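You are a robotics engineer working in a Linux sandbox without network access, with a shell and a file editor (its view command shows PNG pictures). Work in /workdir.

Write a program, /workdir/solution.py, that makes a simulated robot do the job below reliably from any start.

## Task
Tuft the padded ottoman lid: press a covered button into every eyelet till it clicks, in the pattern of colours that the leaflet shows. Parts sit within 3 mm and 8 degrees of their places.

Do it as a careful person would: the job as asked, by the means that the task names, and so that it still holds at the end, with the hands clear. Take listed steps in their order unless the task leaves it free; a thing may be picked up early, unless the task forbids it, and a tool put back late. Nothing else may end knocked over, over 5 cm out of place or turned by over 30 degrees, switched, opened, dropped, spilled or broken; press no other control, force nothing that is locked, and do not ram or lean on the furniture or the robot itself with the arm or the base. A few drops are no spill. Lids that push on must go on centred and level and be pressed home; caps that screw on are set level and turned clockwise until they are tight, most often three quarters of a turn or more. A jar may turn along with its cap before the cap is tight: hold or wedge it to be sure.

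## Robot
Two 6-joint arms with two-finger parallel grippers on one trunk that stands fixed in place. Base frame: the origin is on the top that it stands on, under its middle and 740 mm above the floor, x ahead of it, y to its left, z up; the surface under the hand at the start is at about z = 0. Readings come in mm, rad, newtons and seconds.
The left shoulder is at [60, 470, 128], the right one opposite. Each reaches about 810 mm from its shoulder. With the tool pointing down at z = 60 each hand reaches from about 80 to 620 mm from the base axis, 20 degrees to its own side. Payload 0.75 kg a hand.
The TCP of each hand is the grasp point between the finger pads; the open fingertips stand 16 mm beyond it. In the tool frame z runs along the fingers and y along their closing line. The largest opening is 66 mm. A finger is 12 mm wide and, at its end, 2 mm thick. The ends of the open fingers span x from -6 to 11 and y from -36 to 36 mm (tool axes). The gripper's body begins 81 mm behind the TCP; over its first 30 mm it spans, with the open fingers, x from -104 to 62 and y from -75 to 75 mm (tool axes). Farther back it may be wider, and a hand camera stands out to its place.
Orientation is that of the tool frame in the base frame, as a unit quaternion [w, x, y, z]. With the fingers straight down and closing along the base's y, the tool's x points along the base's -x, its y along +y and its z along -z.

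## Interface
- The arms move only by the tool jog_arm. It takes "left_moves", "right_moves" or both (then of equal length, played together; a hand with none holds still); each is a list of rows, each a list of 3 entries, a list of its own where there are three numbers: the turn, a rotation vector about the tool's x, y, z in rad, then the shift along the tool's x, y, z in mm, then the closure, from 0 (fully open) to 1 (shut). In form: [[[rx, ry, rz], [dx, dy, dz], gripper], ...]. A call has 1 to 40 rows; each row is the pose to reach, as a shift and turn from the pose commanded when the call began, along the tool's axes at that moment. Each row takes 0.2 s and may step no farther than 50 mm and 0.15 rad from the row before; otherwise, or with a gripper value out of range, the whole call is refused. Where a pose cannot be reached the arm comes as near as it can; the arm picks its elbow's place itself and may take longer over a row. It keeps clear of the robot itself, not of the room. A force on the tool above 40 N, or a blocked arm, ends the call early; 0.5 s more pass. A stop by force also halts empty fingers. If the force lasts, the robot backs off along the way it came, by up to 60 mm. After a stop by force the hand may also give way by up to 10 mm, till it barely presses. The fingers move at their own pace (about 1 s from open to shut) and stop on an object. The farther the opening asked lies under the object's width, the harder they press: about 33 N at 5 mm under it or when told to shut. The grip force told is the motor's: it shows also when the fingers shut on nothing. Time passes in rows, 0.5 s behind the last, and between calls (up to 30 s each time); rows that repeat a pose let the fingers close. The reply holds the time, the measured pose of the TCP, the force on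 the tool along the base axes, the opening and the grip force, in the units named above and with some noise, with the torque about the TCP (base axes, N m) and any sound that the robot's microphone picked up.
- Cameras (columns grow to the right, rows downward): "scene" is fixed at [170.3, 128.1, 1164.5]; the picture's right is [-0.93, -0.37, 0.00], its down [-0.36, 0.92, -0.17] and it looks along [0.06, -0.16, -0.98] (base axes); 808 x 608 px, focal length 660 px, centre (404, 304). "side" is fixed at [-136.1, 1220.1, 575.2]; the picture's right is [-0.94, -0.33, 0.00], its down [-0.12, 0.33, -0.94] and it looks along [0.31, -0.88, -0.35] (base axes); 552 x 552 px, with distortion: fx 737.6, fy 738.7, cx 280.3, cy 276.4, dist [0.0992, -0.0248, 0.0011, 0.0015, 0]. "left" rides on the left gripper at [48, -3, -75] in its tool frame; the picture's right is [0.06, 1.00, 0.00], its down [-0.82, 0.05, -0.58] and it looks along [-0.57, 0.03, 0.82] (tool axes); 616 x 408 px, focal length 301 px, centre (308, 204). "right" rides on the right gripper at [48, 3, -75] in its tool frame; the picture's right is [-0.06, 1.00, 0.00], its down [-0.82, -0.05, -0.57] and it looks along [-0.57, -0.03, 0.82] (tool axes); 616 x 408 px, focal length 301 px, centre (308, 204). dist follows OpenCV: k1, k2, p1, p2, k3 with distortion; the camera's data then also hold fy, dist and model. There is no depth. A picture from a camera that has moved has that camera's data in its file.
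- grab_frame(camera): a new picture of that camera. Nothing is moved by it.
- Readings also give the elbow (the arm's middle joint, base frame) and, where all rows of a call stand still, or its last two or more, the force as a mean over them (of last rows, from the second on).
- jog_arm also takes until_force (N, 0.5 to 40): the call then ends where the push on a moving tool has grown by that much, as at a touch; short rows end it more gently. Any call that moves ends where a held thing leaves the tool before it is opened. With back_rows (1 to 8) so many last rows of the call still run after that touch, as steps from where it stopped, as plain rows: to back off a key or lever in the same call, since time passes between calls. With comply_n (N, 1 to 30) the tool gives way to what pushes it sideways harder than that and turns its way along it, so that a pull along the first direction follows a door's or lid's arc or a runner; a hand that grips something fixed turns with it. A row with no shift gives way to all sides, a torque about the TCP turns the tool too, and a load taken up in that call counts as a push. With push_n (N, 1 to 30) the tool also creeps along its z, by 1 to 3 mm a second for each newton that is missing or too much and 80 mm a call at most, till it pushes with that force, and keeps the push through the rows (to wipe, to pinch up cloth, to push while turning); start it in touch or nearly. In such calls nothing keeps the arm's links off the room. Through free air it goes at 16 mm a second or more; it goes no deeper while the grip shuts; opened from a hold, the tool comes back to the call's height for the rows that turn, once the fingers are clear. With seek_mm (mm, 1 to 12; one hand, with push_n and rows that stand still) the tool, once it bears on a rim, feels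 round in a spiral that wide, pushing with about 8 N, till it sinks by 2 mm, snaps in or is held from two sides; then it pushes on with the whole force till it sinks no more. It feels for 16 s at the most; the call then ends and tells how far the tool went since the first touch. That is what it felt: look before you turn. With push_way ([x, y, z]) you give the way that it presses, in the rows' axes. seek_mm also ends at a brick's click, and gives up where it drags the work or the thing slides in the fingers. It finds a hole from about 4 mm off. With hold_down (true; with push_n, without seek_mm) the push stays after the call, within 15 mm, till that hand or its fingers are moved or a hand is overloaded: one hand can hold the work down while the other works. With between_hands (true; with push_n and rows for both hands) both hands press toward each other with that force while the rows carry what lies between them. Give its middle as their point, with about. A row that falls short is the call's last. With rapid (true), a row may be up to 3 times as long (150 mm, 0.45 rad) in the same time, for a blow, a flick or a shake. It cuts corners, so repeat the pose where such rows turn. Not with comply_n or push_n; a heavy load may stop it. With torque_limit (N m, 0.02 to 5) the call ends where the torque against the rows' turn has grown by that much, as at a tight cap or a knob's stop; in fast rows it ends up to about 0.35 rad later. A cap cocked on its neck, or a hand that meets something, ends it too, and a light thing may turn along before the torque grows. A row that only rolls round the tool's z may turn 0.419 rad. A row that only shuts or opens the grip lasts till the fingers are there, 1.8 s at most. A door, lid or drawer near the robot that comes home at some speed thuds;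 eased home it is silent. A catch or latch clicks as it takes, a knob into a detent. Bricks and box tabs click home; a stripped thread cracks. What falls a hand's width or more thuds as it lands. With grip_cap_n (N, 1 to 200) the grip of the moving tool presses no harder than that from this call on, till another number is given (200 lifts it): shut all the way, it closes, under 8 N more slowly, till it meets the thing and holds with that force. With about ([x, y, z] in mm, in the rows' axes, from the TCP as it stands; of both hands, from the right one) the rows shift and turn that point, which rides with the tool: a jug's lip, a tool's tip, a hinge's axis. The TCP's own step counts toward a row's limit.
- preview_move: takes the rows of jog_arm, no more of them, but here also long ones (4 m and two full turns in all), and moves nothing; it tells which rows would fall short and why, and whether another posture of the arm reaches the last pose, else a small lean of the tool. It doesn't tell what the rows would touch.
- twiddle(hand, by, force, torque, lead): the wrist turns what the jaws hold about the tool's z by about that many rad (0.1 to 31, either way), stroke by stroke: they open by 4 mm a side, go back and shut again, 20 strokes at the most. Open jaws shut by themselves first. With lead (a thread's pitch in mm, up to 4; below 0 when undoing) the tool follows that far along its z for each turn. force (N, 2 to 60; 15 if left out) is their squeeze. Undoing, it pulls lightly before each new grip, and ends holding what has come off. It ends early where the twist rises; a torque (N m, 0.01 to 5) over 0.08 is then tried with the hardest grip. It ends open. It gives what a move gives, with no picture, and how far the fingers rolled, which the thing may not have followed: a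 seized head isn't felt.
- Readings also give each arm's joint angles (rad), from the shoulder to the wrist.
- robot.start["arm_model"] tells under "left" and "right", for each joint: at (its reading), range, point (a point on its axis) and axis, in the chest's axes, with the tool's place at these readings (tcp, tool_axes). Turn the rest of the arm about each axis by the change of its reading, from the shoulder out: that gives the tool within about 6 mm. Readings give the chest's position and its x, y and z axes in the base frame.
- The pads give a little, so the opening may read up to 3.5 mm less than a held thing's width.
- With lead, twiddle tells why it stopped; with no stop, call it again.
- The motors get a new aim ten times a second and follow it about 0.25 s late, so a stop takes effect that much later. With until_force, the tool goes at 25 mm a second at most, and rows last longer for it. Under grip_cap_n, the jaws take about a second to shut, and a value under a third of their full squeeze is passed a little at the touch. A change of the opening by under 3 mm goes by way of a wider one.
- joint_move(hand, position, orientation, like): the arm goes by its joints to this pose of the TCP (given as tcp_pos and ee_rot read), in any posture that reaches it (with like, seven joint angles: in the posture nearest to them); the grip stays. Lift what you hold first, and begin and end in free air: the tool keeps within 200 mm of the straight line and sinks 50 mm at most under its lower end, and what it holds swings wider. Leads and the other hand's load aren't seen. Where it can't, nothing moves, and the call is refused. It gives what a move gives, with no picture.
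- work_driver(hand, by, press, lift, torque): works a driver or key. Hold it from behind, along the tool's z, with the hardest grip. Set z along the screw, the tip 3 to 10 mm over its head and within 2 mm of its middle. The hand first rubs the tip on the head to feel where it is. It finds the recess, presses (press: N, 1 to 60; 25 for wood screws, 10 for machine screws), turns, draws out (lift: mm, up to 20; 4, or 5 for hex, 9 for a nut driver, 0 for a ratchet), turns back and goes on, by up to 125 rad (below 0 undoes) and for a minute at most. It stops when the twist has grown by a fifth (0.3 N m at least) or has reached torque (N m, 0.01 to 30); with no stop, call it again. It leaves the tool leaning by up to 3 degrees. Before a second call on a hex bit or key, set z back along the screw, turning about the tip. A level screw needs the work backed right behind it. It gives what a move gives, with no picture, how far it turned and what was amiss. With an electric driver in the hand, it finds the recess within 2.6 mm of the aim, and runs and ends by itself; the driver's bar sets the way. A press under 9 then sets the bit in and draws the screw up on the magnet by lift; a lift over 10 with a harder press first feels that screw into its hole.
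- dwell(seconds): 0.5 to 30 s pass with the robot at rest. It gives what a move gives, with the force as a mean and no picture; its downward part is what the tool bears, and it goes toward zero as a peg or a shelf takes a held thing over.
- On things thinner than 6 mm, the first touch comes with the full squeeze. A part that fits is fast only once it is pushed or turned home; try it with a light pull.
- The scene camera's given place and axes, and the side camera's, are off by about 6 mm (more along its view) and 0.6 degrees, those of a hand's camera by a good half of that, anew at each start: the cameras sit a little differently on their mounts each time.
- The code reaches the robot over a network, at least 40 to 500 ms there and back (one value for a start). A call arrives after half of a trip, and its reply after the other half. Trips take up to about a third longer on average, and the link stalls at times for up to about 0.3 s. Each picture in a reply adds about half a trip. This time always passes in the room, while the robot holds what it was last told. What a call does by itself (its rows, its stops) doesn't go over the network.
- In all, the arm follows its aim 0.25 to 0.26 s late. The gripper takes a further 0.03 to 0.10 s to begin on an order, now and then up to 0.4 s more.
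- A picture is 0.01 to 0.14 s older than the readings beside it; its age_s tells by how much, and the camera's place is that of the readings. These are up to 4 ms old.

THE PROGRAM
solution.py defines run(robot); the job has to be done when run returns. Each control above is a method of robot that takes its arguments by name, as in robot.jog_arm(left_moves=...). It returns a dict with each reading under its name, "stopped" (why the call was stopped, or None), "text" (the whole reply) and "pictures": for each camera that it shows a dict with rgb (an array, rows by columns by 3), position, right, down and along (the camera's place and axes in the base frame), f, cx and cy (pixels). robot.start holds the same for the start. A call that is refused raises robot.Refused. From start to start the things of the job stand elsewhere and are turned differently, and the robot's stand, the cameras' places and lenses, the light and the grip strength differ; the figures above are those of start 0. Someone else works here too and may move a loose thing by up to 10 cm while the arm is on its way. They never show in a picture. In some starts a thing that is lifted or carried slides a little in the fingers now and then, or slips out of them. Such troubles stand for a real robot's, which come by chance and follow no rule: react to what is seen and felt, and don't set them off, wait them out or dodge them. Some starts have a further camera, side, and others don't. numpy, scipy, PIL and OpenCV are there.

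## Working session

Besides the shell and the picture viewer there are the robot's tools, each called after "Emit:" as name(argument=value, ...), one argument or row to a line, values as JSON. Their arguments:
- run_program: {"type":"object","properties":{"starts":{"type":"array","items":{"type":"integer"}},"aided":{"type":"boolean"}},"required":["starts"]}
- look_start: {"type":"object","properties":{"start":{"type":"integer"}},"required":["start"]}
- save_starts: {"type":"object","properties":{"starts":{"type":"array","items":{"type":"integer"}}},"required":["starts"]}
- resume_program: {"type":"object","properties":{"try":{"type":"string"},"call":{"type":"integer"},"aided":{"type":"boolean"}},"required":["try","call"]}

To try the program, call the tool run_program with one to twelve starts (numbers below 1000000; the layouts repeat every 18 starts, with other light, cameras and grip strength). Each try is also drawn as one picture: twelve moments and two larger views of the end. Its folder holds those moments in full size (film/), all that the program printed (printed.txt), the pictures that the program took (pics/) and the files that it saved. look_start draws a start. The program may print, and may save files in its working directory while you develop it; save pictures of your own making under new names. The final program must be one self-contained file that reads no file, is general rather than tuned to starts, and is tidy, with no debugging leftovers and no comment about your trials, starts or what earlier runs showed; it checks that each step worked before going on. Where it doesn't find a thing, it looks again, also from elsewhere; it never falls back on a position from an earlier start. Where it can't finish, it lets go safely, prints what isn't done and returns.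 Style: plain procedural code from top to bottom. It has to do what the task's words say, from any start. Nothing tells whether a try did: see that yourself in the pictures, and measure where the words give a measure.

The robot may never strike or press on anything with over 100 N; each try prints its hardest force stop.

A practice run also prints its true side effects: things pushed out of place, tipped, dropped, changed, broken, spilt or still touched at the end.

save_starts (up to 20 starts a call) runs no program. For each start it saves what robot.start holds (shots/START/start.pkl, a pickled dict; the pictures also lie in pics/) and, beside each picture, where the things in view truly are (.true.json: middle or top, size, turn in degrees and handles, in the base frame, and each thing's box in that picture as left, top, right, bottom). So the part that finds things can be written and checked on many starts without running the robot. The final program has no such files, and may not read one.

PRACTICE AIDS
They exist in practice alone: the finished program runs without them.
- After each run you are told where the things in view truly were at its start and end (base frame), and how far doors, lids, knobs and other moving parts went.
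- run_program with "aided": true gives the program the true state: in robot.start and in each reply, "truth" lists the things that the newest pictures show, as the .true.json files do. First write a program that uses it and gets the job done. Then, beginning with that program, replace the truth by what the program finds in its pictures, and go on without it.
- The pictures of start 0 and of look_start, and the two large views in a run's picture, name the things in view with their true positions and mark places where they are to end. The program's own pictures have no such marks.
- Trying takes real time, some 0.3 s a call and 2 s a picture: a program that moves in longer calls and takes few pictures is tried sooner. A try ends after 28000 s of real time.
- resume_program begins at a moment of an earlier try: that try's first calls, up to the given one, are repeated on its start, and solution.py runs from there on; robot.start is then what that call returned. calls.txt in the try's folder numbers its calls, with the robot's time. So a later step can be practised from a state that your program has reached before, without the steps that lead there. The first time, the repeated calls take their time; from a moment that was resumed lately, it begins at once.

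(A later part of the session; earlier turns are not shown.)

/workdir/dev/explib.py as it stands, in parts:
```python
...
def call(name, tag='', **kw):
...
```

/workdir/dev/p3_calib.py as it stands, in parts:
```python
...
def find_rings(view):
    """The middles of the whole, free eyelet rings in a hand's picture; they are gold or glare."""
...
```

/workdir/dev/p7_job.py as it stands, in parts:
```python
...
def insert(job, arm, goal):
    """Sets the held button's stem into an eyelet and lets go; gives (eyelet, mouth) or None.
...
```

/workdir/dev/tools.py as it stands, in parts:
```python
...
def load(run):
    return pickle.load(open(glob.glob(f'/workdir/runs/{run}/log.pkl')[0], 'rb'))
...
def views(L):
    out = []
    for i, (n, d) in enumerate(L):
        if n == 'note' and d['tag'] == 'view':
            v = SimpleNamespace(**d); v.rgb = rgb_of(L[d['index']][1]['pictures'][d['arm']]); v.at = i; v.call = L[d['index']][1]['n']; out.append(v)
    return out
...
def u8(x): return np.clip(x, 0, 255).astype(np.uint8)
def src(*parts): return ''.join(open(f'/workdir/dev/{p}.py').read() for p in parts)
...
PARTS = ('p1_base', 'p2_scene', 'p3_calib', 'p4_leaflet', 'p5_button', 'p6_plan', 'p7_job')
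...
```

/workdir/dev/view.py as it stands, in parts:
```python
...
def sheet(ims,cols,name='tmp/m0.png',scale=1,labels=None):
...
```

```bash
cd /workdir; export OMP_NUM_THREADS=1; python3 tmp/tr.py 021_start2020 | sed 's/ mouthF/ X/g; s/ m[0-9]*\b//g' | cut -c1-110; cat > tmp/t35.py <<'E'
# rings found in the hover views: RUN call...
import sys; sys.path.insert(0,'/workdir/dev')
from tools import *
exec(src(*PARTS))
L=load(sys.argv[1]); V=views(L); ims=[];lab=[]
for n in map(int,sys.argv[2:]):
    v=[v for v in V if v.call<=n][-1]; im=u8(v.rgb).copy(); P=find_rings(v)
    for p in P: cv2.circle(im,tuple(np.round(p).astype(int).tolist()),4,(0,255,0),-1)
    ims.append(im); lab.append('%d %s'%(v.call,v.caller)); print(n,v.tint)
sheet(ims,2,'tmp/m0.png',1,lab)
E
python3 tmp/t35.py 021_start2020 61 65 94 119
```

```text
== 021_start2020
 calibrate True [358.1  -4.5  -1.9] read_pattern wbbwrwrwrwbbw
49 r [ 346 -430  22] Ir:t0 d1 Pr23 X X X X X HNone LAY d5
82 r [140 -74 22] Ir:t59 d-2 Pr38 X H4 d-1 d7 PRESS
108 r [358 398 22] Il:t0 d0 Pl23 X X X X X HNone LAY d4
140 r [208 420 22] Il:t0 d0 Pl23 X X X X X HNone LAY d2
173 r [528 344 22] Il:t57 d0 Pl30 H6 d2 d8 PRESS
199 r [146 178 22] Il:t59 d0 Pl30 H8 d6 d9 d6 PRESS
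224 b [124 86 22] Ir:t0 d0 Pr23 X X H11 d-1 d8 PRESS
254 b [ 190 -168  22] Il:t3 d3 Pl23 X X X H2 d1 d7 PRESS
290 b [ 134 -216  22] Ir:t0 d0 Pr30 X X X X X HNone LAY!F d4
323 b [ 292 -444  22] Ir:t0 d0 Pr15 X X X X X HNone LAY d3
357 b [ 506 -358  22] Ir:t59 d-1 Pr30 X X H1 d1 d7 PRESS SEARCH [ 116. -174.   22.]
407 b [ 116 -174  22] Ir:t177
415 b [ 110 -178  22] Ir:t179 d-1 PrS150X LAY d1
435 b [ 528 -364  22] Ir:t180 d1 PrS142X LAY d2
450 b [ 530 -414  22] Ir:t100 d0 Pr82X LAY d3
469 b [ 480 -418  22] Ir:t58 d0 Pr30 X H10 d2 d8 PRESS
496 w [530 262 22] Il:t1 d1 Pl23 H12 d1 d7 PRESS
520 w [272 404 22] Il:t0 d-1 Pl23 X X X H3 d0 d7 PRESS
556 w [186 28 22] Il:t0 d0 Pl23 X X X X X HNone LAY d2
589 w [466 402 22] Il:t0 d0 Pl23 X X H5 d-2 d7 PRESS
619 w [140 154 22] Il:t59 d0 Pl30 X X X X X HNone LAY d5
652 w [138 60 22] Il:t58 d1 Pl30 X H0 d0 d8 PRESS
678 w [118 272 22] Il:t0 d0 Pl23 X X X X X HNone LAY d4
711 w [ 88 116 22] Il:t57 d0 Pl23 X X H7 d0 d7 PRESS
738 w [ 443.9 -258.8  28 ] IF
746 w [298.6 282.2 28 ] IF
753 w [258.9 294.1 28 ] IF
760 w [ 443.9 -258.8  28 ] IF SEARCH [449.8  22.1  57. ]
772 w [449.8 22.1 57 ] IF SEARCH [449.9  24.2  57. ]
787 w [449.9 24.2 57 ] IF SEARCH [268.5 175.7  57. ]
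804 w [268.5 175.7 57 ] IF SEARCH [259.9 333.5  28. ]
819 w [259.9 333.5 28 ] IF SEARCH [259.9 333.5  28. ]
833 w [259.9 333.5 28 ] IF SEARCH [259.8 273.6  28. ]
849 w [259.8 273.6 28 ] IF SEARCH [316. 258.  22.]
859 w [316 258 22] IF
866 w [298.6 282.2 28 ] IF SEARCH [482. 668.  22.]
889 w [482 668 22] IF SEARCH [230.  32.  22.]
914 w [230 32 22] IF SEARCH [ 516. -150.   22.]
954 w [ 516 -150  22] IF SEARCH [440.3 347.   28. ]
978 w [440.3 347  28 ] IF SEARCH [ 444.5 -285.2   28. ]
1011 w [ 444.5 -285.2  28 ] IF SEARCH [ 257.7 -181.7   57. ]
1042 w [ 257.7 -181.7  57 ] IF
1049 w [194 226 22] IF
61 [ 0.1   0.01 -0.11]
65 [ 0.1   0.01 -0.11]
94 [ 0.1   0.01 -0.11]
119 [ 0.1   0.02 -0.12]
```

View /workdir/tmp/m0.png

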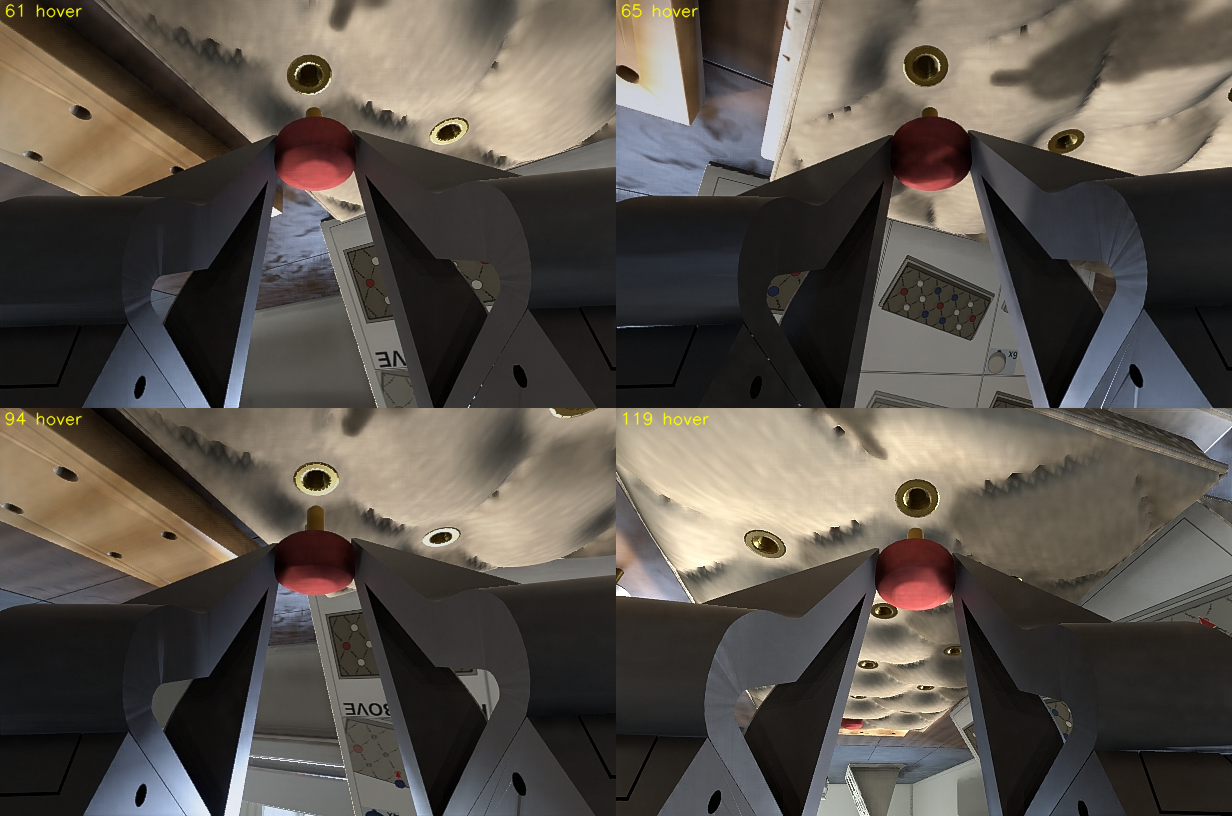

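Emit:
save_starts(
  starts=[3000,3001,3002,3003,3004,3005,3006,3007,3008,3009,3010,3011,3012,3013,3014,3015,3016,3017,3018,2020],
)

```text
shots/3000: start.pkl, pics/000_scene.true.json, pics/000_right.true.json, pics/000_left.true.json, pics/000_side.true.json
shots/3001: start.pkl, pics/000_scene.true.json, pics/000_right.true.json, pics/000_left.true.json, pics/000_side.true.json
shots/3002: start.pkl, pics/000_scene.true.json, pics/000_right.true.json, pics/000_left.true.json, pics/000_side.true.json
shots/3003: start.pkl, pics/000_scene.true.json, pics/000_right.true.json, pics/000_left.true.json, pics/000_side.true.json
shots/3004: start.pkl, pics/000_scene.true.json, pics/000_right.true.json, pics/000_left.true.json, pics/000_side.true.json
shots/3005: start.pkl, pics/000_scene.true.json, pics/000_right.true.json, pics/000_left.true.json, pics/000_side.true.json
shots/3006: start.pkl, pics/000_scene.true.json, pics/000_right.true.json, pics/000_left.true.json, pics/000_side.true.json
shots/3007: start.pkl, pics/000_scene.true.json, pics/000_right.true.json, pics/000_left.true.json, pics/000_side.true.json
shots/3008: start.pkl, pics/000_scene.true.json, pics/000_right.true.json, pics/000_left.true.json, pics/000_side.true.json
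shots/3009: start.pkl, pics/000_scene.true.json, pics/000_right.true.json, pics/000_left.true.json, pics/000_side.true.json
shots/3010: start.pkl, pics/000_scene.true.json, pics/000_right.true.json, pics/000_left.true.json, pics/000_side.true.json
shots/3011: start.pkl, pics/000_scene.true.json, pics/000_right.true.json, pics/000_left.true.json, pics/000_side.true.json
shots/3012: start.pkl, pics/000_scene.true.json, pics/000_right.true.json, pics/000_left.true.json, pics/000_side.true.json
shots/3013: start.pkl, pics/000_scene.true.json, pics/000_right.true.json, pics/000_left.true.json, pics/000_side.true.json
shots/3014: start.pkl, pics/000_scene.true.json, pics/000_right.true.json, pics/000_left.true.json, pics/000_side.true.json
shots/3015: start.pkl, pics/000_scene.true.json, pics/000_right.true.json, pics/000_left.true.json, pics/000_side.true.json
shots/3016: start.pkl, pics/000_scene.true.json, pics/000_right.true.json, pics/000_left.true.json, pics/000_side.true.json
shots/3017: start.pkl, pics/000_scene.true.json, pics/000_right.true.json, pics/000_left.true.json, pics/000_side.true.json
shots/3018: start.pkl, pics/000_scene.true.json, pics/000_right.true.json, pics/000_left.true.json, pics/000_side.true.json
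shots/2020: start.pkl, pics/000_scene.true.json, pics/000_right.true.json, pics/000_left.true.json, pics/000_side.true.json
```

```bash
cd /workdir; ls shots | wc -l; ls shots/2020/pics; python3 -c "
import json;d=json.load(open('shots/2020/pics/000_scene.true.json'));print(d.keys());print(d['things'][1])"; ls tmp/*.py | tr '\n' ' '
```

```text
58
000_left.json
000_left.png
000_left.true.json
000_right.json
000_right.png
000_right.true.json
000_scene.json
000_scene.png
000_scene.true.json
000_side.json
000_side.png
000_side.true.json
dict_keys(['time_s', 'things'])
{'name': 'covered button', 'centre': [209.0, 417.0, 15.0], 'size': [26.0, 26.0, 30.0], 'yaw': 140.0, 'tilt': 0, 'foot_top_z': [0.0, 30.0], 'box': [214, 176, 229, 191]}
tmp/an1.py tmp/an2.py tmp/an3.py tmp/an4.py tmp/an5.py tmp/an6.py tmp/b1.py tmp/b2.py tmp/b3.py tmp/b4.py tmp/bench.py tmp/cmp.py tmp/cue.py tmp/dbg1.py tmp/ds.py tmp/ds2.py tmp/e.py tmp/ev.py tmp/ev2.py tmp/mk.py tmp/mkbench.py tmp/pf2.py tmp/pf3.py tmp/pf4.py tmp/probe.py tmp/probe_fit.py tmp/show.py tmp/sub.py tmp/t1.py tmp/t10.py tmp/t11.py tmp/t12.py tmp/t13.py tmp/t14.py tmp/t15.py tmp/t16.py tmp/t17.py tmp/t18.py tmp/t19.py tmp/t2.py tmp/t20.py tmp/t21.py tmp/t22.py tmp/t23.py tmp/t24.py tmp/t25.py tmp/t26.py tmp/t27.py tmp/t28.py tmp/t29.py tmp/t3.py tmp/t30.py tmp/t31.py tmp/t32.py tmp/t33.py tmp/t34.py tmp/t35.py tmp/t4.py tmp/t5.py tmp/t6.py tmp/t7.py tmp/t8.py tmp/t9.py tmp/tr.py tmp/unused.py tmp/v1.py tmp/v10.py tmp/v11.py tmp/v12.py tmp/v13.py tmp/v14.py tmp/v15.py tmp/v16.py tmp/v2.py tmp/v3.py tmp/v4.py tmp/v5.py tmp/v6.py tmp/v7.py tmp/v8.py tmp/v9.py tmp/var.py 
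```

```bash
cd /workdir && ls && wc -l dev/*.py && cat build.sh && cat dev/p2_scene.py
```

```text
bak
build.sh
dev
pics
resume.py
runs
shots
solution.py
start0
tmp
    11 dev/c0.py
    38 dev/c1.py
    47 dev/calib.py
    13 dev/drop.py
    29 dev/e1.py
   138 dev/explib.py
    83 dev/harness.py
   544 dev/p1_base.py
   286 dev/p2_scene.py
   127 dev/p3_calib.py
    51 dev/p4_leaflet.py
   201 dev/p5_button.py
   143 dev/p6_plan.py
   360 dev/p7_job.py
    57 dev/pnp.py
    37 dev/tools.py
    22 dev/view.py
  2187 total
#!/bin/bash
cd /workdir
if [ "$1" = final ]; then cat dev/p[1-7]_*.py | grep -v '^ *debug(' > solution.py; else cat dev/p[1-7]_*.py dev/harness.py > solution.py; fi
python3 -m pyflakes solution.py 2>/dev/null; python3 -c "import ast;ast.parse(open('solution.py').read())"; wc -l solution.py


# ---------------------------------------------------------------- the view from above

CELL = 2.0
MAP_X, MAP_Y = np.meshgrid(np.arange(720, 0, -CELL), np.arange(680, -680, -CELL), indexing="ij")
MAP_Z = 22.0


def sample(picture, pixels):
    """A one-channel picture's values at pixels (column, row)."""
    return map_coordinates(picture, [pixels[..., 1], pixels[..., 0]], order=1, mode="nearest")


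def colours_at(picture, pixels):
    return np.stack([sample(picture[..., k], pixels) for k in range(3)], -1)


def map_points(z):
    return np.stack([MAP_X, MAP_Y, np.full(MAP_X.shape, z)], -1)


def map_cells(view, points):
    """The cells (column, row) of the map in which the scene camera shows the points."""
    flat = points + (view.place - points) * (MAP_Z - points[..., 2:]) / (view.place[2] - points[..., 2:])
    return np.stack([MAP_Y[0, 0] - flat[..., 1], MAP_X[0, 0] - flat[..., 0]], -1) / CELL


def map_point(view, cell, z):
    """The point at height z that a cell of the map shows."""
    flat = np.array([MAP_X[0, 0] - cell[1] * CELL, MAP_Y[0, 0] - cell[0] * CELL, MAP_Z])
    return flat + (view.place - flat) * (z - MAP_Z) / (view.place[2] - MAP_Z)


def top_map(view):
    """The picture as a map of the table, in log colours, and which cells it covers."""
    pixels = project(view, map_points(MAP_Z)).astype(np.float32)
    rgb = cv2.remap(view.rgb, pixels, None, cv2.INTER_LINEAR, borderMode=cv2.BORDER_REPLICATE)
    covered = np.all((pixels > 1) & (pixels < np.array(view.rgb.shape[1::-1]) - 2), -1)
    return np.log(rgb + 4), covered


def blur(picture, sigma):
    return cv2.GaussianBlur(picture.astype(np.float32), (0, 0), sigma)


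def tints(logs):
    """Redness, blueness and lightness of log colours."""
    return logs[..., 0] - logs[..., 1], logs[..., 2] - logs[..., 1], logs[..., 1]


def best_pose(view, picture, points, weights, middle, reach, step):
    """The pose of a thing at which the map's values at its points, weighted, are highest."""
    step = np.array([step, step, step / length(points[:, :2]).max()])
    for _ in range(4):
        x, y = grid(*(m + np.arange(-r, r + s / 2, s) for m, r, s in zip(middle[:2], reach, step)))
        shifts = np.stack([x, y, 0 * x], -1)[:, None]
        yaws = middle[2] + np.arange(-reach[2], reach[2] + step[2] / 2, step[2])
        scores = np.array([sample(picture, map_cells(view, points @ rot_z(yaw).T + shifts)) @ weights
                           for yaw in yaws])
        i, j = np.unravel_index(scores.argmax(), scores.shape)
        middle, reach, step = np.array([x[j], y[j], yaws[i]]), step * 1.2, step * 0.4
    return middle, scores[i, j]


def spots(logs):
    """How much each cell differs from its surroundings, as eyelets and buttons do."""
    return length(blur(logs, 4.5 / CELL) - blur(logs, 13 / CELL))


def find_lid(view, logs):
    """The lid's pose, from its lattice of spots with plain cloth between them."""
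    weights = np.r_[np.full(len(EYELETS), 1 / len(EYELETS)), np.full(len(CLOTH), -1 / len(CLOTH))]
    spot = spots(logs)
    pose, score = best_pose(view, np.tanh(spot / 0.35), np.vstack([EYELETS, CLOTH]), weights,
                            (360, 0, 0), (180, 240, 35 * DEG), 7.0)
    if score < 0.2:
        return None
    return best_pose(view, blur(spot, 1.0), EYELETS, np.ones(len(EYELETS)), pose, (8, 8, 2 * DEG), 2.0)[0]


def woodiness(logs):
    """About 0.11 on the bare table, in glare too, and near 0 on paper and cloth."""
    redness, blueness, _ = tints(logs)
    return redness + 0.45 * np.minimum(blueness, 0.15)


def find_leaflet(view, logs, lid):
    """The middle of the leaflet's foot and its yaw, from its outline against the wood."""
    half = LEAFLET_WIDTH / 2
    outline = [(y, 0, 0, 1) for y in np.linspace(-half + 8, half - 8, 18)]
    outline += [(side * half, up, -side, 0) for side in (-1, 1) for up in np.linspace(8, 150, 9)]
    points = np.array([on_leaflet(y + dy * d, up + dup * d)
                       for y, up, dy, dup in outline for d in (5, -5)])
    paper = blur(np.clip((0.11 - woodiness(logs)) / 0.09, 0, 1), 2 / CELL)
    paper += 0.3 * blur(tints(logs)[2], 2 / CELL)
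    pose, score = best_pose(view, paper, points, np.tile([1, -1], len(outline)) / len(outline),
                            (lid[0] + 230, 0, 0), (115, 240, 16 * DEG), 6.0)
    return pose if score > 0.2 else None


def on_leaflet(y, up):
    """A point of the leaflet's face, from the middle of its foot."""
    return np.array([up * np.sin(LEAFLET_LEAN), y, up * np.cos(LEAFLET_LEAN)])


def blobs(mask, least):
    """Outlines of a mask's patches that are at least so many mm thick."""
    size = int(least / CELL) | 1
    mask = cv2.morphologyEx(mask.astype(np.uint8), cv2.MORPH_OPEN, np.ones((size, size), np.uint8))
    return cv2.findContours(mask, cv2.RETR_EXTERNAL, cv2.CHAIN_APPROX_NONE)[0]


def find_blocks(view, logs):
    """The poses of the blocks of pale wood."""
    _, blueness, light = tints(blur(logs, 0.7))
    lighter = light - np.median(light)
    pale = (lighter > 0.15) & (blueness < np.interp(lighter, (0.3, 0.6), (-0.12, -0.045)))
    blocks = []
    for outline in blobs(cv2.morphologyEx(pale.astype(np.uint8), cv2.MORPH_CLOSE, np.ones((3, 3))), 14):
        corners = np.array([map_point(view, c, BLOCK_SIZE[2] - 4)
                            for c in cv2.boxPoints(cv2.minAreaRect(outline))])
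        long, short = sorted(np.diff(corners[:3], axis=0), key=length, reverse=True)
        if abs(length(long) - BLOCK_SIZE[0]) < 25 and abs(length(short) - BLOCK_SIZE[1]) < 25:
            blocks.append(np.r_[corners.mean(0)[:2], np.arctan2(long[1], long[0])])
    return blocks


def cover(view, points, grow):
    """The cells of the map that a convex thing with these corners hides."""
    mask = np.zeros(MAP_X.shape, np.uint8)
    hull = cv2.convexHull(np.round(map_cells(view, points)).astype(np.int32))
    cv2.fillConvexPoly(mask, hull, 1)
    cv2.polylines(mask, [hull], True, 1, max(1, int(2 * grow / CELL)))
    return mask > 0


def box_corners(pose, size):
    return placed(np.array(list(itertools.product((-0.5, 0.5), (-0.5, 0.5), (0, 1)))) * size, pose)


def robot_cover(job, view):
    hidden = cover(view, np.array([(0, 0, 0), (0, 0, 60.0)]), 56)
    for arm in job.arms:
        foot, elbow = arm.shoulder * [1, 1, 0], true_pose(arm, arm.q)[2]
        hidden |= cover(view, foot[None], 102) | cover(view, np.array([foot, arm.shoulder]), 70)
        hidden |= cover(view, np.array([arm.shoulder, elbow]), 55)
        hidden |= cover(view, np.vstack([arm_spheres(arm, arm.q, arm.gap)[0], elbow]), 45)
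    return hidden


def find_clutter(view, logs, unknown, lid):
    """Boxes (pose, size) round whatever else stands about; big things count as tall."""
    outlined = cv2.dilate(spots(logs), np.ones((13, 13))) > 0.2
    logs = blur(logs, 1.5)
    redness, blueness, _ = tints(logs)
    other = ((woodiness(logs) < 0.04) & (blueness < 0.09)) | (redness < -0.2) | (blueness < -0.25)
    other &= outlined & unknown & (MAP_X < WALL_X - 20)
    joined = cv2.morphologyEx(other.astype(np.uint8), cv2.MORPH_CLOSE, np.ones((7, 7)))
    boxes = []
    for outline in blobs(joined, 14):
        x, y, w, h = cv2.boundingRect(outline)
        size = np.array([h * CELL, w * CELL, 25.0])
        middle = map_point(view, (x + w / 2, y + h / 2), 8.0)
        if size[:2].min() > 30 and size[:2].max() > 70:
            behind = np.array([0, 100.0, 0])
            middle, size = middle + np.sign(middle[1] - lid[1]) * behind / 2, size + behind + [0, 0, 245]
        boxes.append(((*middle[:2], 0.0), size))
    return boxes


def greyness(logs):
    redness, blueness, _ = tints(logs)
    return np.clip(1 - np.maximum(redness - 0.02, -0.1 - redness) / 0.08, 0, 1) \
        * np.clip(1 - np.maximum(-blueness, blueness - 0.15) / 0.08, 0, 1)


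def colour_marks(logs):
    """For each colour of button, a measure that is about 1 higher on it than round it."""
    redness, blueness, light = tints(logs)
    return {"red": np.clip((redness - 0.1) / 0.45, 0, 1.2) * (blueness > -0.25),
            "blue": np.clip((blueness - 0.05) / 0.3, 0, 1.2) * (redness > -0.45),
            "white": np.maximum(greyness(logs) * (0.5 + 1.5 * (light - blur(light, 20 / CELL))), 0)}


def round_about(picture, radius, count, share):
    """For each cell, a quantile of the values on a circle round it."""
    turns = np.arange(count) * 2 * np.pi / count
    steps = np.round(np.c_[np.cos(turns), np.sin(turns)] * radius / CELL).astype(int)
    return np.sort([np.roll(picture, step, (0, 1)) for step in steps], 0)[int(share * count)]


def white_on_lid(job, view, logs):
    """The mark of white buttons on the padding: they are lighter and bluer than its cloth."""
    _, blueness, light = tints(logs)
    padding = cover(view, box_corners(job.lid, (200, 390, 50))[1::2], 0)
    return padding * np.clip(14 * blueness, 0, 1.2) * np.clip(6 * (light - blur(light, 20 / CELL)), 0, 1.2)


def find_buttons(job, view, logs, open_ground):
    """Whatever looks like a button, the likeliest first."""
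    found, marks = [], colour_marks(logs)
    marks["white"] = np.where(cover(view, box_corners(job.lid, (*LID_SIZE[:2], 30)), 1),
                              white_on_lid(job, view, logs), marks["white"])
    supports = [box(job.lid, PADDING_SIZE)] + [box(pose, BLOCK_SIZE) for pose in job.blocks], []
    for colour, mark in marks.items():
        mark = blur(mark, 0.8)
        around = round_about(mark, 18, 16, 0.7)
        score = blur(round_about(mark, 6, 8, 0.3) - around, 1.2) * open_ground
        peaks = (score > 0.2) & (score == cv2.dilate(score, np.ones((9, 9))))
        for row, column in np.argwhere(peaks):
            ray = [map_point(view, (column, row), z) for z in (57.0, 28.0, 22.0)]
            under = [room_at(point - 12 * UP, supports) < 0 for point in ray[:2]]
            found.append(SimpleNamespace(colour=colour, score=score[row, column], axis=-UP,
                                         centre=ray[(under + [True]).index(True)]))
    found.sort(key=lambda b: -b.score)
    return [b for k, b in enumerate(found)
            if all(length(b.centre - other.centre) > 17 for other in found[:k])]


def times_near(places, button):
    return sum(length((place - button.centre)[:2]) < 15 for place in places)


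def is_seated(job, button):
    return times_near(placed(EYELETS, job.lid)[job.seated], button) > 0


def likeliest(job, buttons):
    """As many of the likeliest buttons of each colour as are still to be used."""
    for button in buttons:
        button.score *= 0.55 ** times_near(job.empty_places, button) * (not is_seated(job, button))
    buttons = sorted((b for b in buttons if b.score > 0.2), key=lambda b: -b.score)
    if job.pattern is None:
        return buttons[:len(EYELETS)]
    return [b for k, b in enumerate(buttons)
            if sum(other.colour == b.colour for other in buttons[:k]) < len(free_eyelets(job, b.colour))]


def free_eyelets(job, colour):
    return [k for k, wanted in enumerate(job.pattern) if wanted == colour and not job.seated[k]]


def survey(job):
    """Finds lid, leaflet, blocks, buttons and clutter in a new picture from above."""
    view = take_picture(job, "scene")
    if job.scene is not None:
        view.place, view.axes = job.scene
    logs, covered = top_map(view)
    lid = find_lid(view, logs)
    if lid is None:
        return None
    logs -= np.median(logs[cover(view, box_corners(lid, (150, 340, 45)), 0)], 0)
    leaflet = find_leaflet(view, logs, lid)
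    if leaflet is None:
        return None
    if job.lid is None or length(placed(EYELETS, lid) - placed(EYELETS, job.lid)).max() > 18:
        job.lid = lid
    view.lid, job.leaflet, job.blocks = lid, leaflet, find_blocks(view, logs)

    face = np.array([on_leaflet(side * LEAFLET_WIDTH / 2, up) for side in (-1, 1) for up in (0, 330)])
    face = placed(face, leaflet)
    ground = covered & ~robot_cover(job, view) & ~cover(view, face, 0)
    unknown = ground & ~cover(view, np.vstack([face, face * [1, 1, 0]]), 25)
    for pose, size in [(lid, LID_SIZE)] + [(pose, BLOCK_SIZE) for pose in job.blocks]:
        unknown &= ~cover(view, box_corners(pose, size), 8)
    buttons = find_buttons(job, view, logs, ground & (np.abs(MAP_Y) < 620) & (MAP_X < 690))
    for button in buttons:
        unknown &= ~cover(view, button.centre[None], 20 * (button.score > 0.45))
    job.clutter = find_clutter(view, logs, unknown, lid)
    tall = [box(pose, size) for pose, size in job.clutter if size[2] > 50], []
    job.loose = likeliest(job, [b for b in buttons if room_at(b.centre, tall) > 5])
    return view


def true_scene_camera(job, view):
    """Corrects the scene camera's pose so that it shows the eyelets where the hands do."""
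    spot = spots(top_map(view)[0])
    rows, columns = grid(np.arange(-4, 5), np.arange(-4, 5))
    pixels = []
    for cell in map_cells(view, placed(EYELETS, view.lid)):
        near = cell + np.c_[columns, rows]
        weights = np.maximum(sample(spot, near) - 0.5 * sample(spot, near).max(), 0)
        pixels.append(project(view, map_point(view, weights @ near / weights.sum(), EYELET_Z)))
    true = resected(view, placed(EYELETS, job.lid), pixels, (5, 5, 10), 0.008)
    job.scene = true.place, true.axes
```

```bash
cd /workdir && cat dev/p3_calib.py dev/p4_leaflet.py
```

```text
# ---------------------------------------------------------------- calibrating on the eyelets

def goldness(rgb):
    return ((rgb[..., 0] + rgb[..., 1]) / 2 - rgb[..., 2]) / (rgb.max(-1) + 15)


def find_rings(view):
    """The middles of the whole, free eyelet rings in a hand's picture; they are gold or glare."""
    rgb = blur(view.rgb, 0.7)
    cloth = cv2.medianBlur(rgb.astype(np.uint8), 91).astype(np.float32)
    lighter = np.log((rgb.mean(-1) + 4) / (cloth.mean(-1) + 4))
    brass = goldness(rgb) - goldness(cloth) + 0.75 * np.maximum(lighter, 0)
    height, width = brass.shape
    found = []
    for level in (0.24, 0.18, 0.31, 0.13):
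        mask = (brass > level).astype(np.uint8)
        for outline in cv2.findContours(mask, cv2.RETR_EXTERNAL, cv2.CHAIN_APPROX_NONE)[0]:
            x, y, w, h = cv2.boundingRect(outline)
            if len(outline) < 24 or min(x, y, width - x - w, height - y - h) < 1:
                continue
            rim = at_height(view, outline[:, 0].astype(float), EYELET_Z)[:, :2]
            middle = np.array(cv2.fitEllipse(rim.astype(np.float32))[0])
            radii = length(rim - middle)
            pixel = project(view, np.r_[middle, EYELET_Z])
            if (abs(radii.mean() / EYELET_RADIUS - 1) < 0.25 and radii.std() < 0.07 * EYELET_RADIUS
                    and all(length(pixel - other) > 5 for other in found)):
                found.append(pixel)
    return np.array(found).reshape(-1, 2)


def match_rings(view, pixels, lid, within):
    """Which eyelets the rings are, allowing a common shift: (eyelets, pixels, shift)."""
    offsets = (at_height(view, pixels, EYELET_Z)[:, None] - placed(EYELETS, lid))[..., :2]
    best, best_score = (np.zeros(0, int), pixels[:0], np.zeros(2)), -np.inf
    for shift in offsets[length(offsets) < within]:
        misses = length(offsets - shift)
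        near = misses.min(1) < 0.15 * within + 4
        score = near.sum() - length(shift) / within
        if score > best_score:
            which = misses.argmin(1)[near]
            best, best_score = (which, pixels[near], offsets[near, which].mean(0)), score
    return best


def on_hand(arm, view, errors):
    """The hand's camera in the tool frame."""
    place, axes = mount(arm, errors)
    return SimpleNamespace(f=view.f, middle=view.middle, place=place, axes=axes)


def find_finger_corners(arm, views):
    """The pixels of the open fingers' tips, which are dark and stay put while the rest moves."""
    grey = np.median([view.rgb.mean(-1) for view in views], 0)
    window = np.stack(np.meshgrid(*[np.arange(-24, 24, 0.25)] * 2), -1)
    seen = []
    for side, expected in zip((-1, 1), project(on_hand(arm, views[0], arm.errors), FINGER_CORNERS)):
        patch = sample(grey, expected + window)
        dark = patch <= np.mean(np.percentile(patch, (5, 70)))
        parts, stats = cv2.connectedComponentsWithStats(dark.astype(np.uint8))[1:3]
        finger = window[parts == 1 + stats[1:, cv2.CC_STAT_AREA].argmax()]
        seen.append(expected + finger[np.argmin(finger @ [side, 1.0])] - [side * 0.6, 0.6])
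    return np.array(seen)


def cloth_tint(views, lid):
    """The colour cast of the lid's grey cloth in these views."""
    logs = []
    for view in views:
        pixels = project(view, placed(CLOTH, lid))
        pixels = pixels[np.all((pixels > 5) & (pixels < view.middle * [1.95, 0.65]), 1)]
        logs += list(np.log(colours_at(blur(view.rgb, 2), pixels) + 4))
    return np.median(logs - np.mean(logs, 1, keepdims=True), 0)


def adjust(job, rings, fingers, lid_guess):
    """Fits both arms' errors and the lid's pose to all sightings; gives the rms in px."""
    spread = np.r_[[0.035] * 6, [0.02] * 6, 2, 2, 3, [0.006] * 3, [3.5] * 3]
    spread = np.r_[spread, spread, 15, 15, 0.03]
    prior = np.r_[np.zeros(42), lid_guess]

    def misses(x):
        left, right, lid = np.split(prior + x * spread, [21, 42])
        errors, eyelets = {"left": left, "right": right}, placed(EYELETS, lid)
        return np.concatenate(
            [project(hand_camera(arm, view, errors[arm.name]), eyelets[which]) - pixels
             for arm, view, which, pixels in rings]
            + [(project(on_hand(arm, view, errors[arm.name]), FINGER_CORNERS) - pixels) / 3
               for arm, view, pixels in fingers]).ravel()

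    x = (np.r_[job.arms[0].errors, job.arms[1].errors, job.lid] - prior) / spread
    x = least_squares(lambda x: np.r_[misses(x) / 3, x], x, max_nfev=6).x
    x = least_squares(lambda x: np.r_[2 * np.arcsinh(misses(x)), x], x, max_nfev=12).x
    job.arms[0].errors, job.arms[1].errors, job.lid = np.split(prior + x * spread, [21, 42])
    return np.sqrt(np.mean(np.minimum(misses(x) ** 2, 25)))


# Where on the lid to look (toward the arm's own side), from how far, heading and lean.
LID_VIEWS = [((-20, 100), 175, 0, -5), ((-20, 90), 250, 55, 5), ((0, 0), 260, 25, 35),
             ((-30, 120), 240, 0, -25), ((-10, 60), 250, -60, 15), ((20, 110), 220, -105, -10),
             ((30, -40), 210, -15, 30)]


def calibrate(job):
    """Looks at the eyelets with both hands, to learn where the hands truly are."""
    rings, fingers, lid_guess = [], [], job.lid
    for arm in job.arms:
        views = []
        for (x, y), distance, heading, lean in LID_VIEWS:
            target = placed(np.array([x, -arm.sign * y, EYELET_Z]), job.lid)
            options = viewpoints(job, arm, target, distance, 18 * DEG)
            view = view_from(job, arm, options,
                             np.abs(options.heading + arm.sign * heading * DEG) / (10 * DEG)
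                             + np.abs(options.lean - lean * DEG) / (5 * DEG))
            if view is None:
                continue
            which, pixels, _ = match_rings(view, find_rings(view), job.lid, 35)
            if len(which) >= 2:
                views.append(view)
                rings.append((arm, view, which, pixels))
                adjust(job, rings, fingers, lid_guess)
        if len(views) < 4:
            return False
        fingers.append((arm, views[0], find_finger_corners(arm, views)))
        arm.tint = cloth_tint([hand_camera(arm, view) for view in views], job.lid)
    return adjust(job, rings, fingers, lid_guess) < 1.5


# ---------------------------------------------------------------- reading the leaflet

PANEL = (-135.0, 70.0)


def colour_of(logs):
    """The name of a log colour that is given relative to the lid's cloth."""
    redness, blueness, _ = tints(logs)
    if max(redness, blueness) > 0.28:
        return "red" if redness > blueness else "blue"
    return "white" if blueness > -0.3 else None


def read_panel(job, view):
    """The colour of each eyelet in the leaflet's drawing from above; None if it is unclear."""
    up, y = np.meshgrid(PANEL[1] + np.arange(-60, 60, 0.5), PANEL[0] + np.arange(-90, 90, 0.5),
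                        indexing="ij")
    pixels = project(view, placed(np.moveaxis(on_leaflet(y, up), 0, -1), job.leaflet))
    logs = np.log(cv2.remap(view.rgb, pixels.astype(np.float32), None, cv2.INTER_LINEAR) + 4)
    spot = np.tanh(length(blur(logs, 3) - blur(logs, 10)) / 0.3)
    column, row, scale, slant = grid(np.arange(140, 221, 1.5), np.arange(85, 156, 1.5),
                                     np.arange(0.53, 0.62, 0.015), np.arange(-2, 3) * 1.5 * DEG)
    drawn = np.vstack([EYELETS, CLOTH]) @ rot_z(slant) * scale[:, None, None]
    cells = drawn[..., 1::-1] + np.c_[column, row][:, None]
    values = sample(spot, cells)
    best = np.argmax(values[:, :len(EYELETS)].mean(1) - values[:, len(EYELETS):].mean(1))
    colours = colours_at(blur(logs, 2), cells[best])
    colours = colours[:len(EYELETS)] - np.median(colours[len(EYELETS):], 0)
    names = [colour_of(colour) for colour in colours]
    if any(name is None or (name == "white" and colour[1] < 0.3) for name, colour in zip(names, colours)):
        return None
    return names


def read_pattern(job):
    """Looks at the leaflet until two views of it agree; gives the colours or None."""
    target = placed(on_leaflet(*PANEL), job.leaflet)
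    square = rot_z(job.leaflet[2]) @ [np.cos(LEAFLET_LEAN), 0, -np.sin(LEAFLET_LEAN)]
    readings = []
    for arm in job.arms[::-1]:
        for distance, aside in ((230, 0), (270, 15), (200, -15), (310, -25)):
            options = viewpoints(job, arm, target, distance, 21 * DEG)
            view = view_from(job, arm, options,
                             angle(options.sight, rot_z(aside * DEG) @ square) / (5 * DEG))
            names = view and read_panel(job, view)
            if names in readings:
                return names
            readings += [names] if names else []
    return None
```

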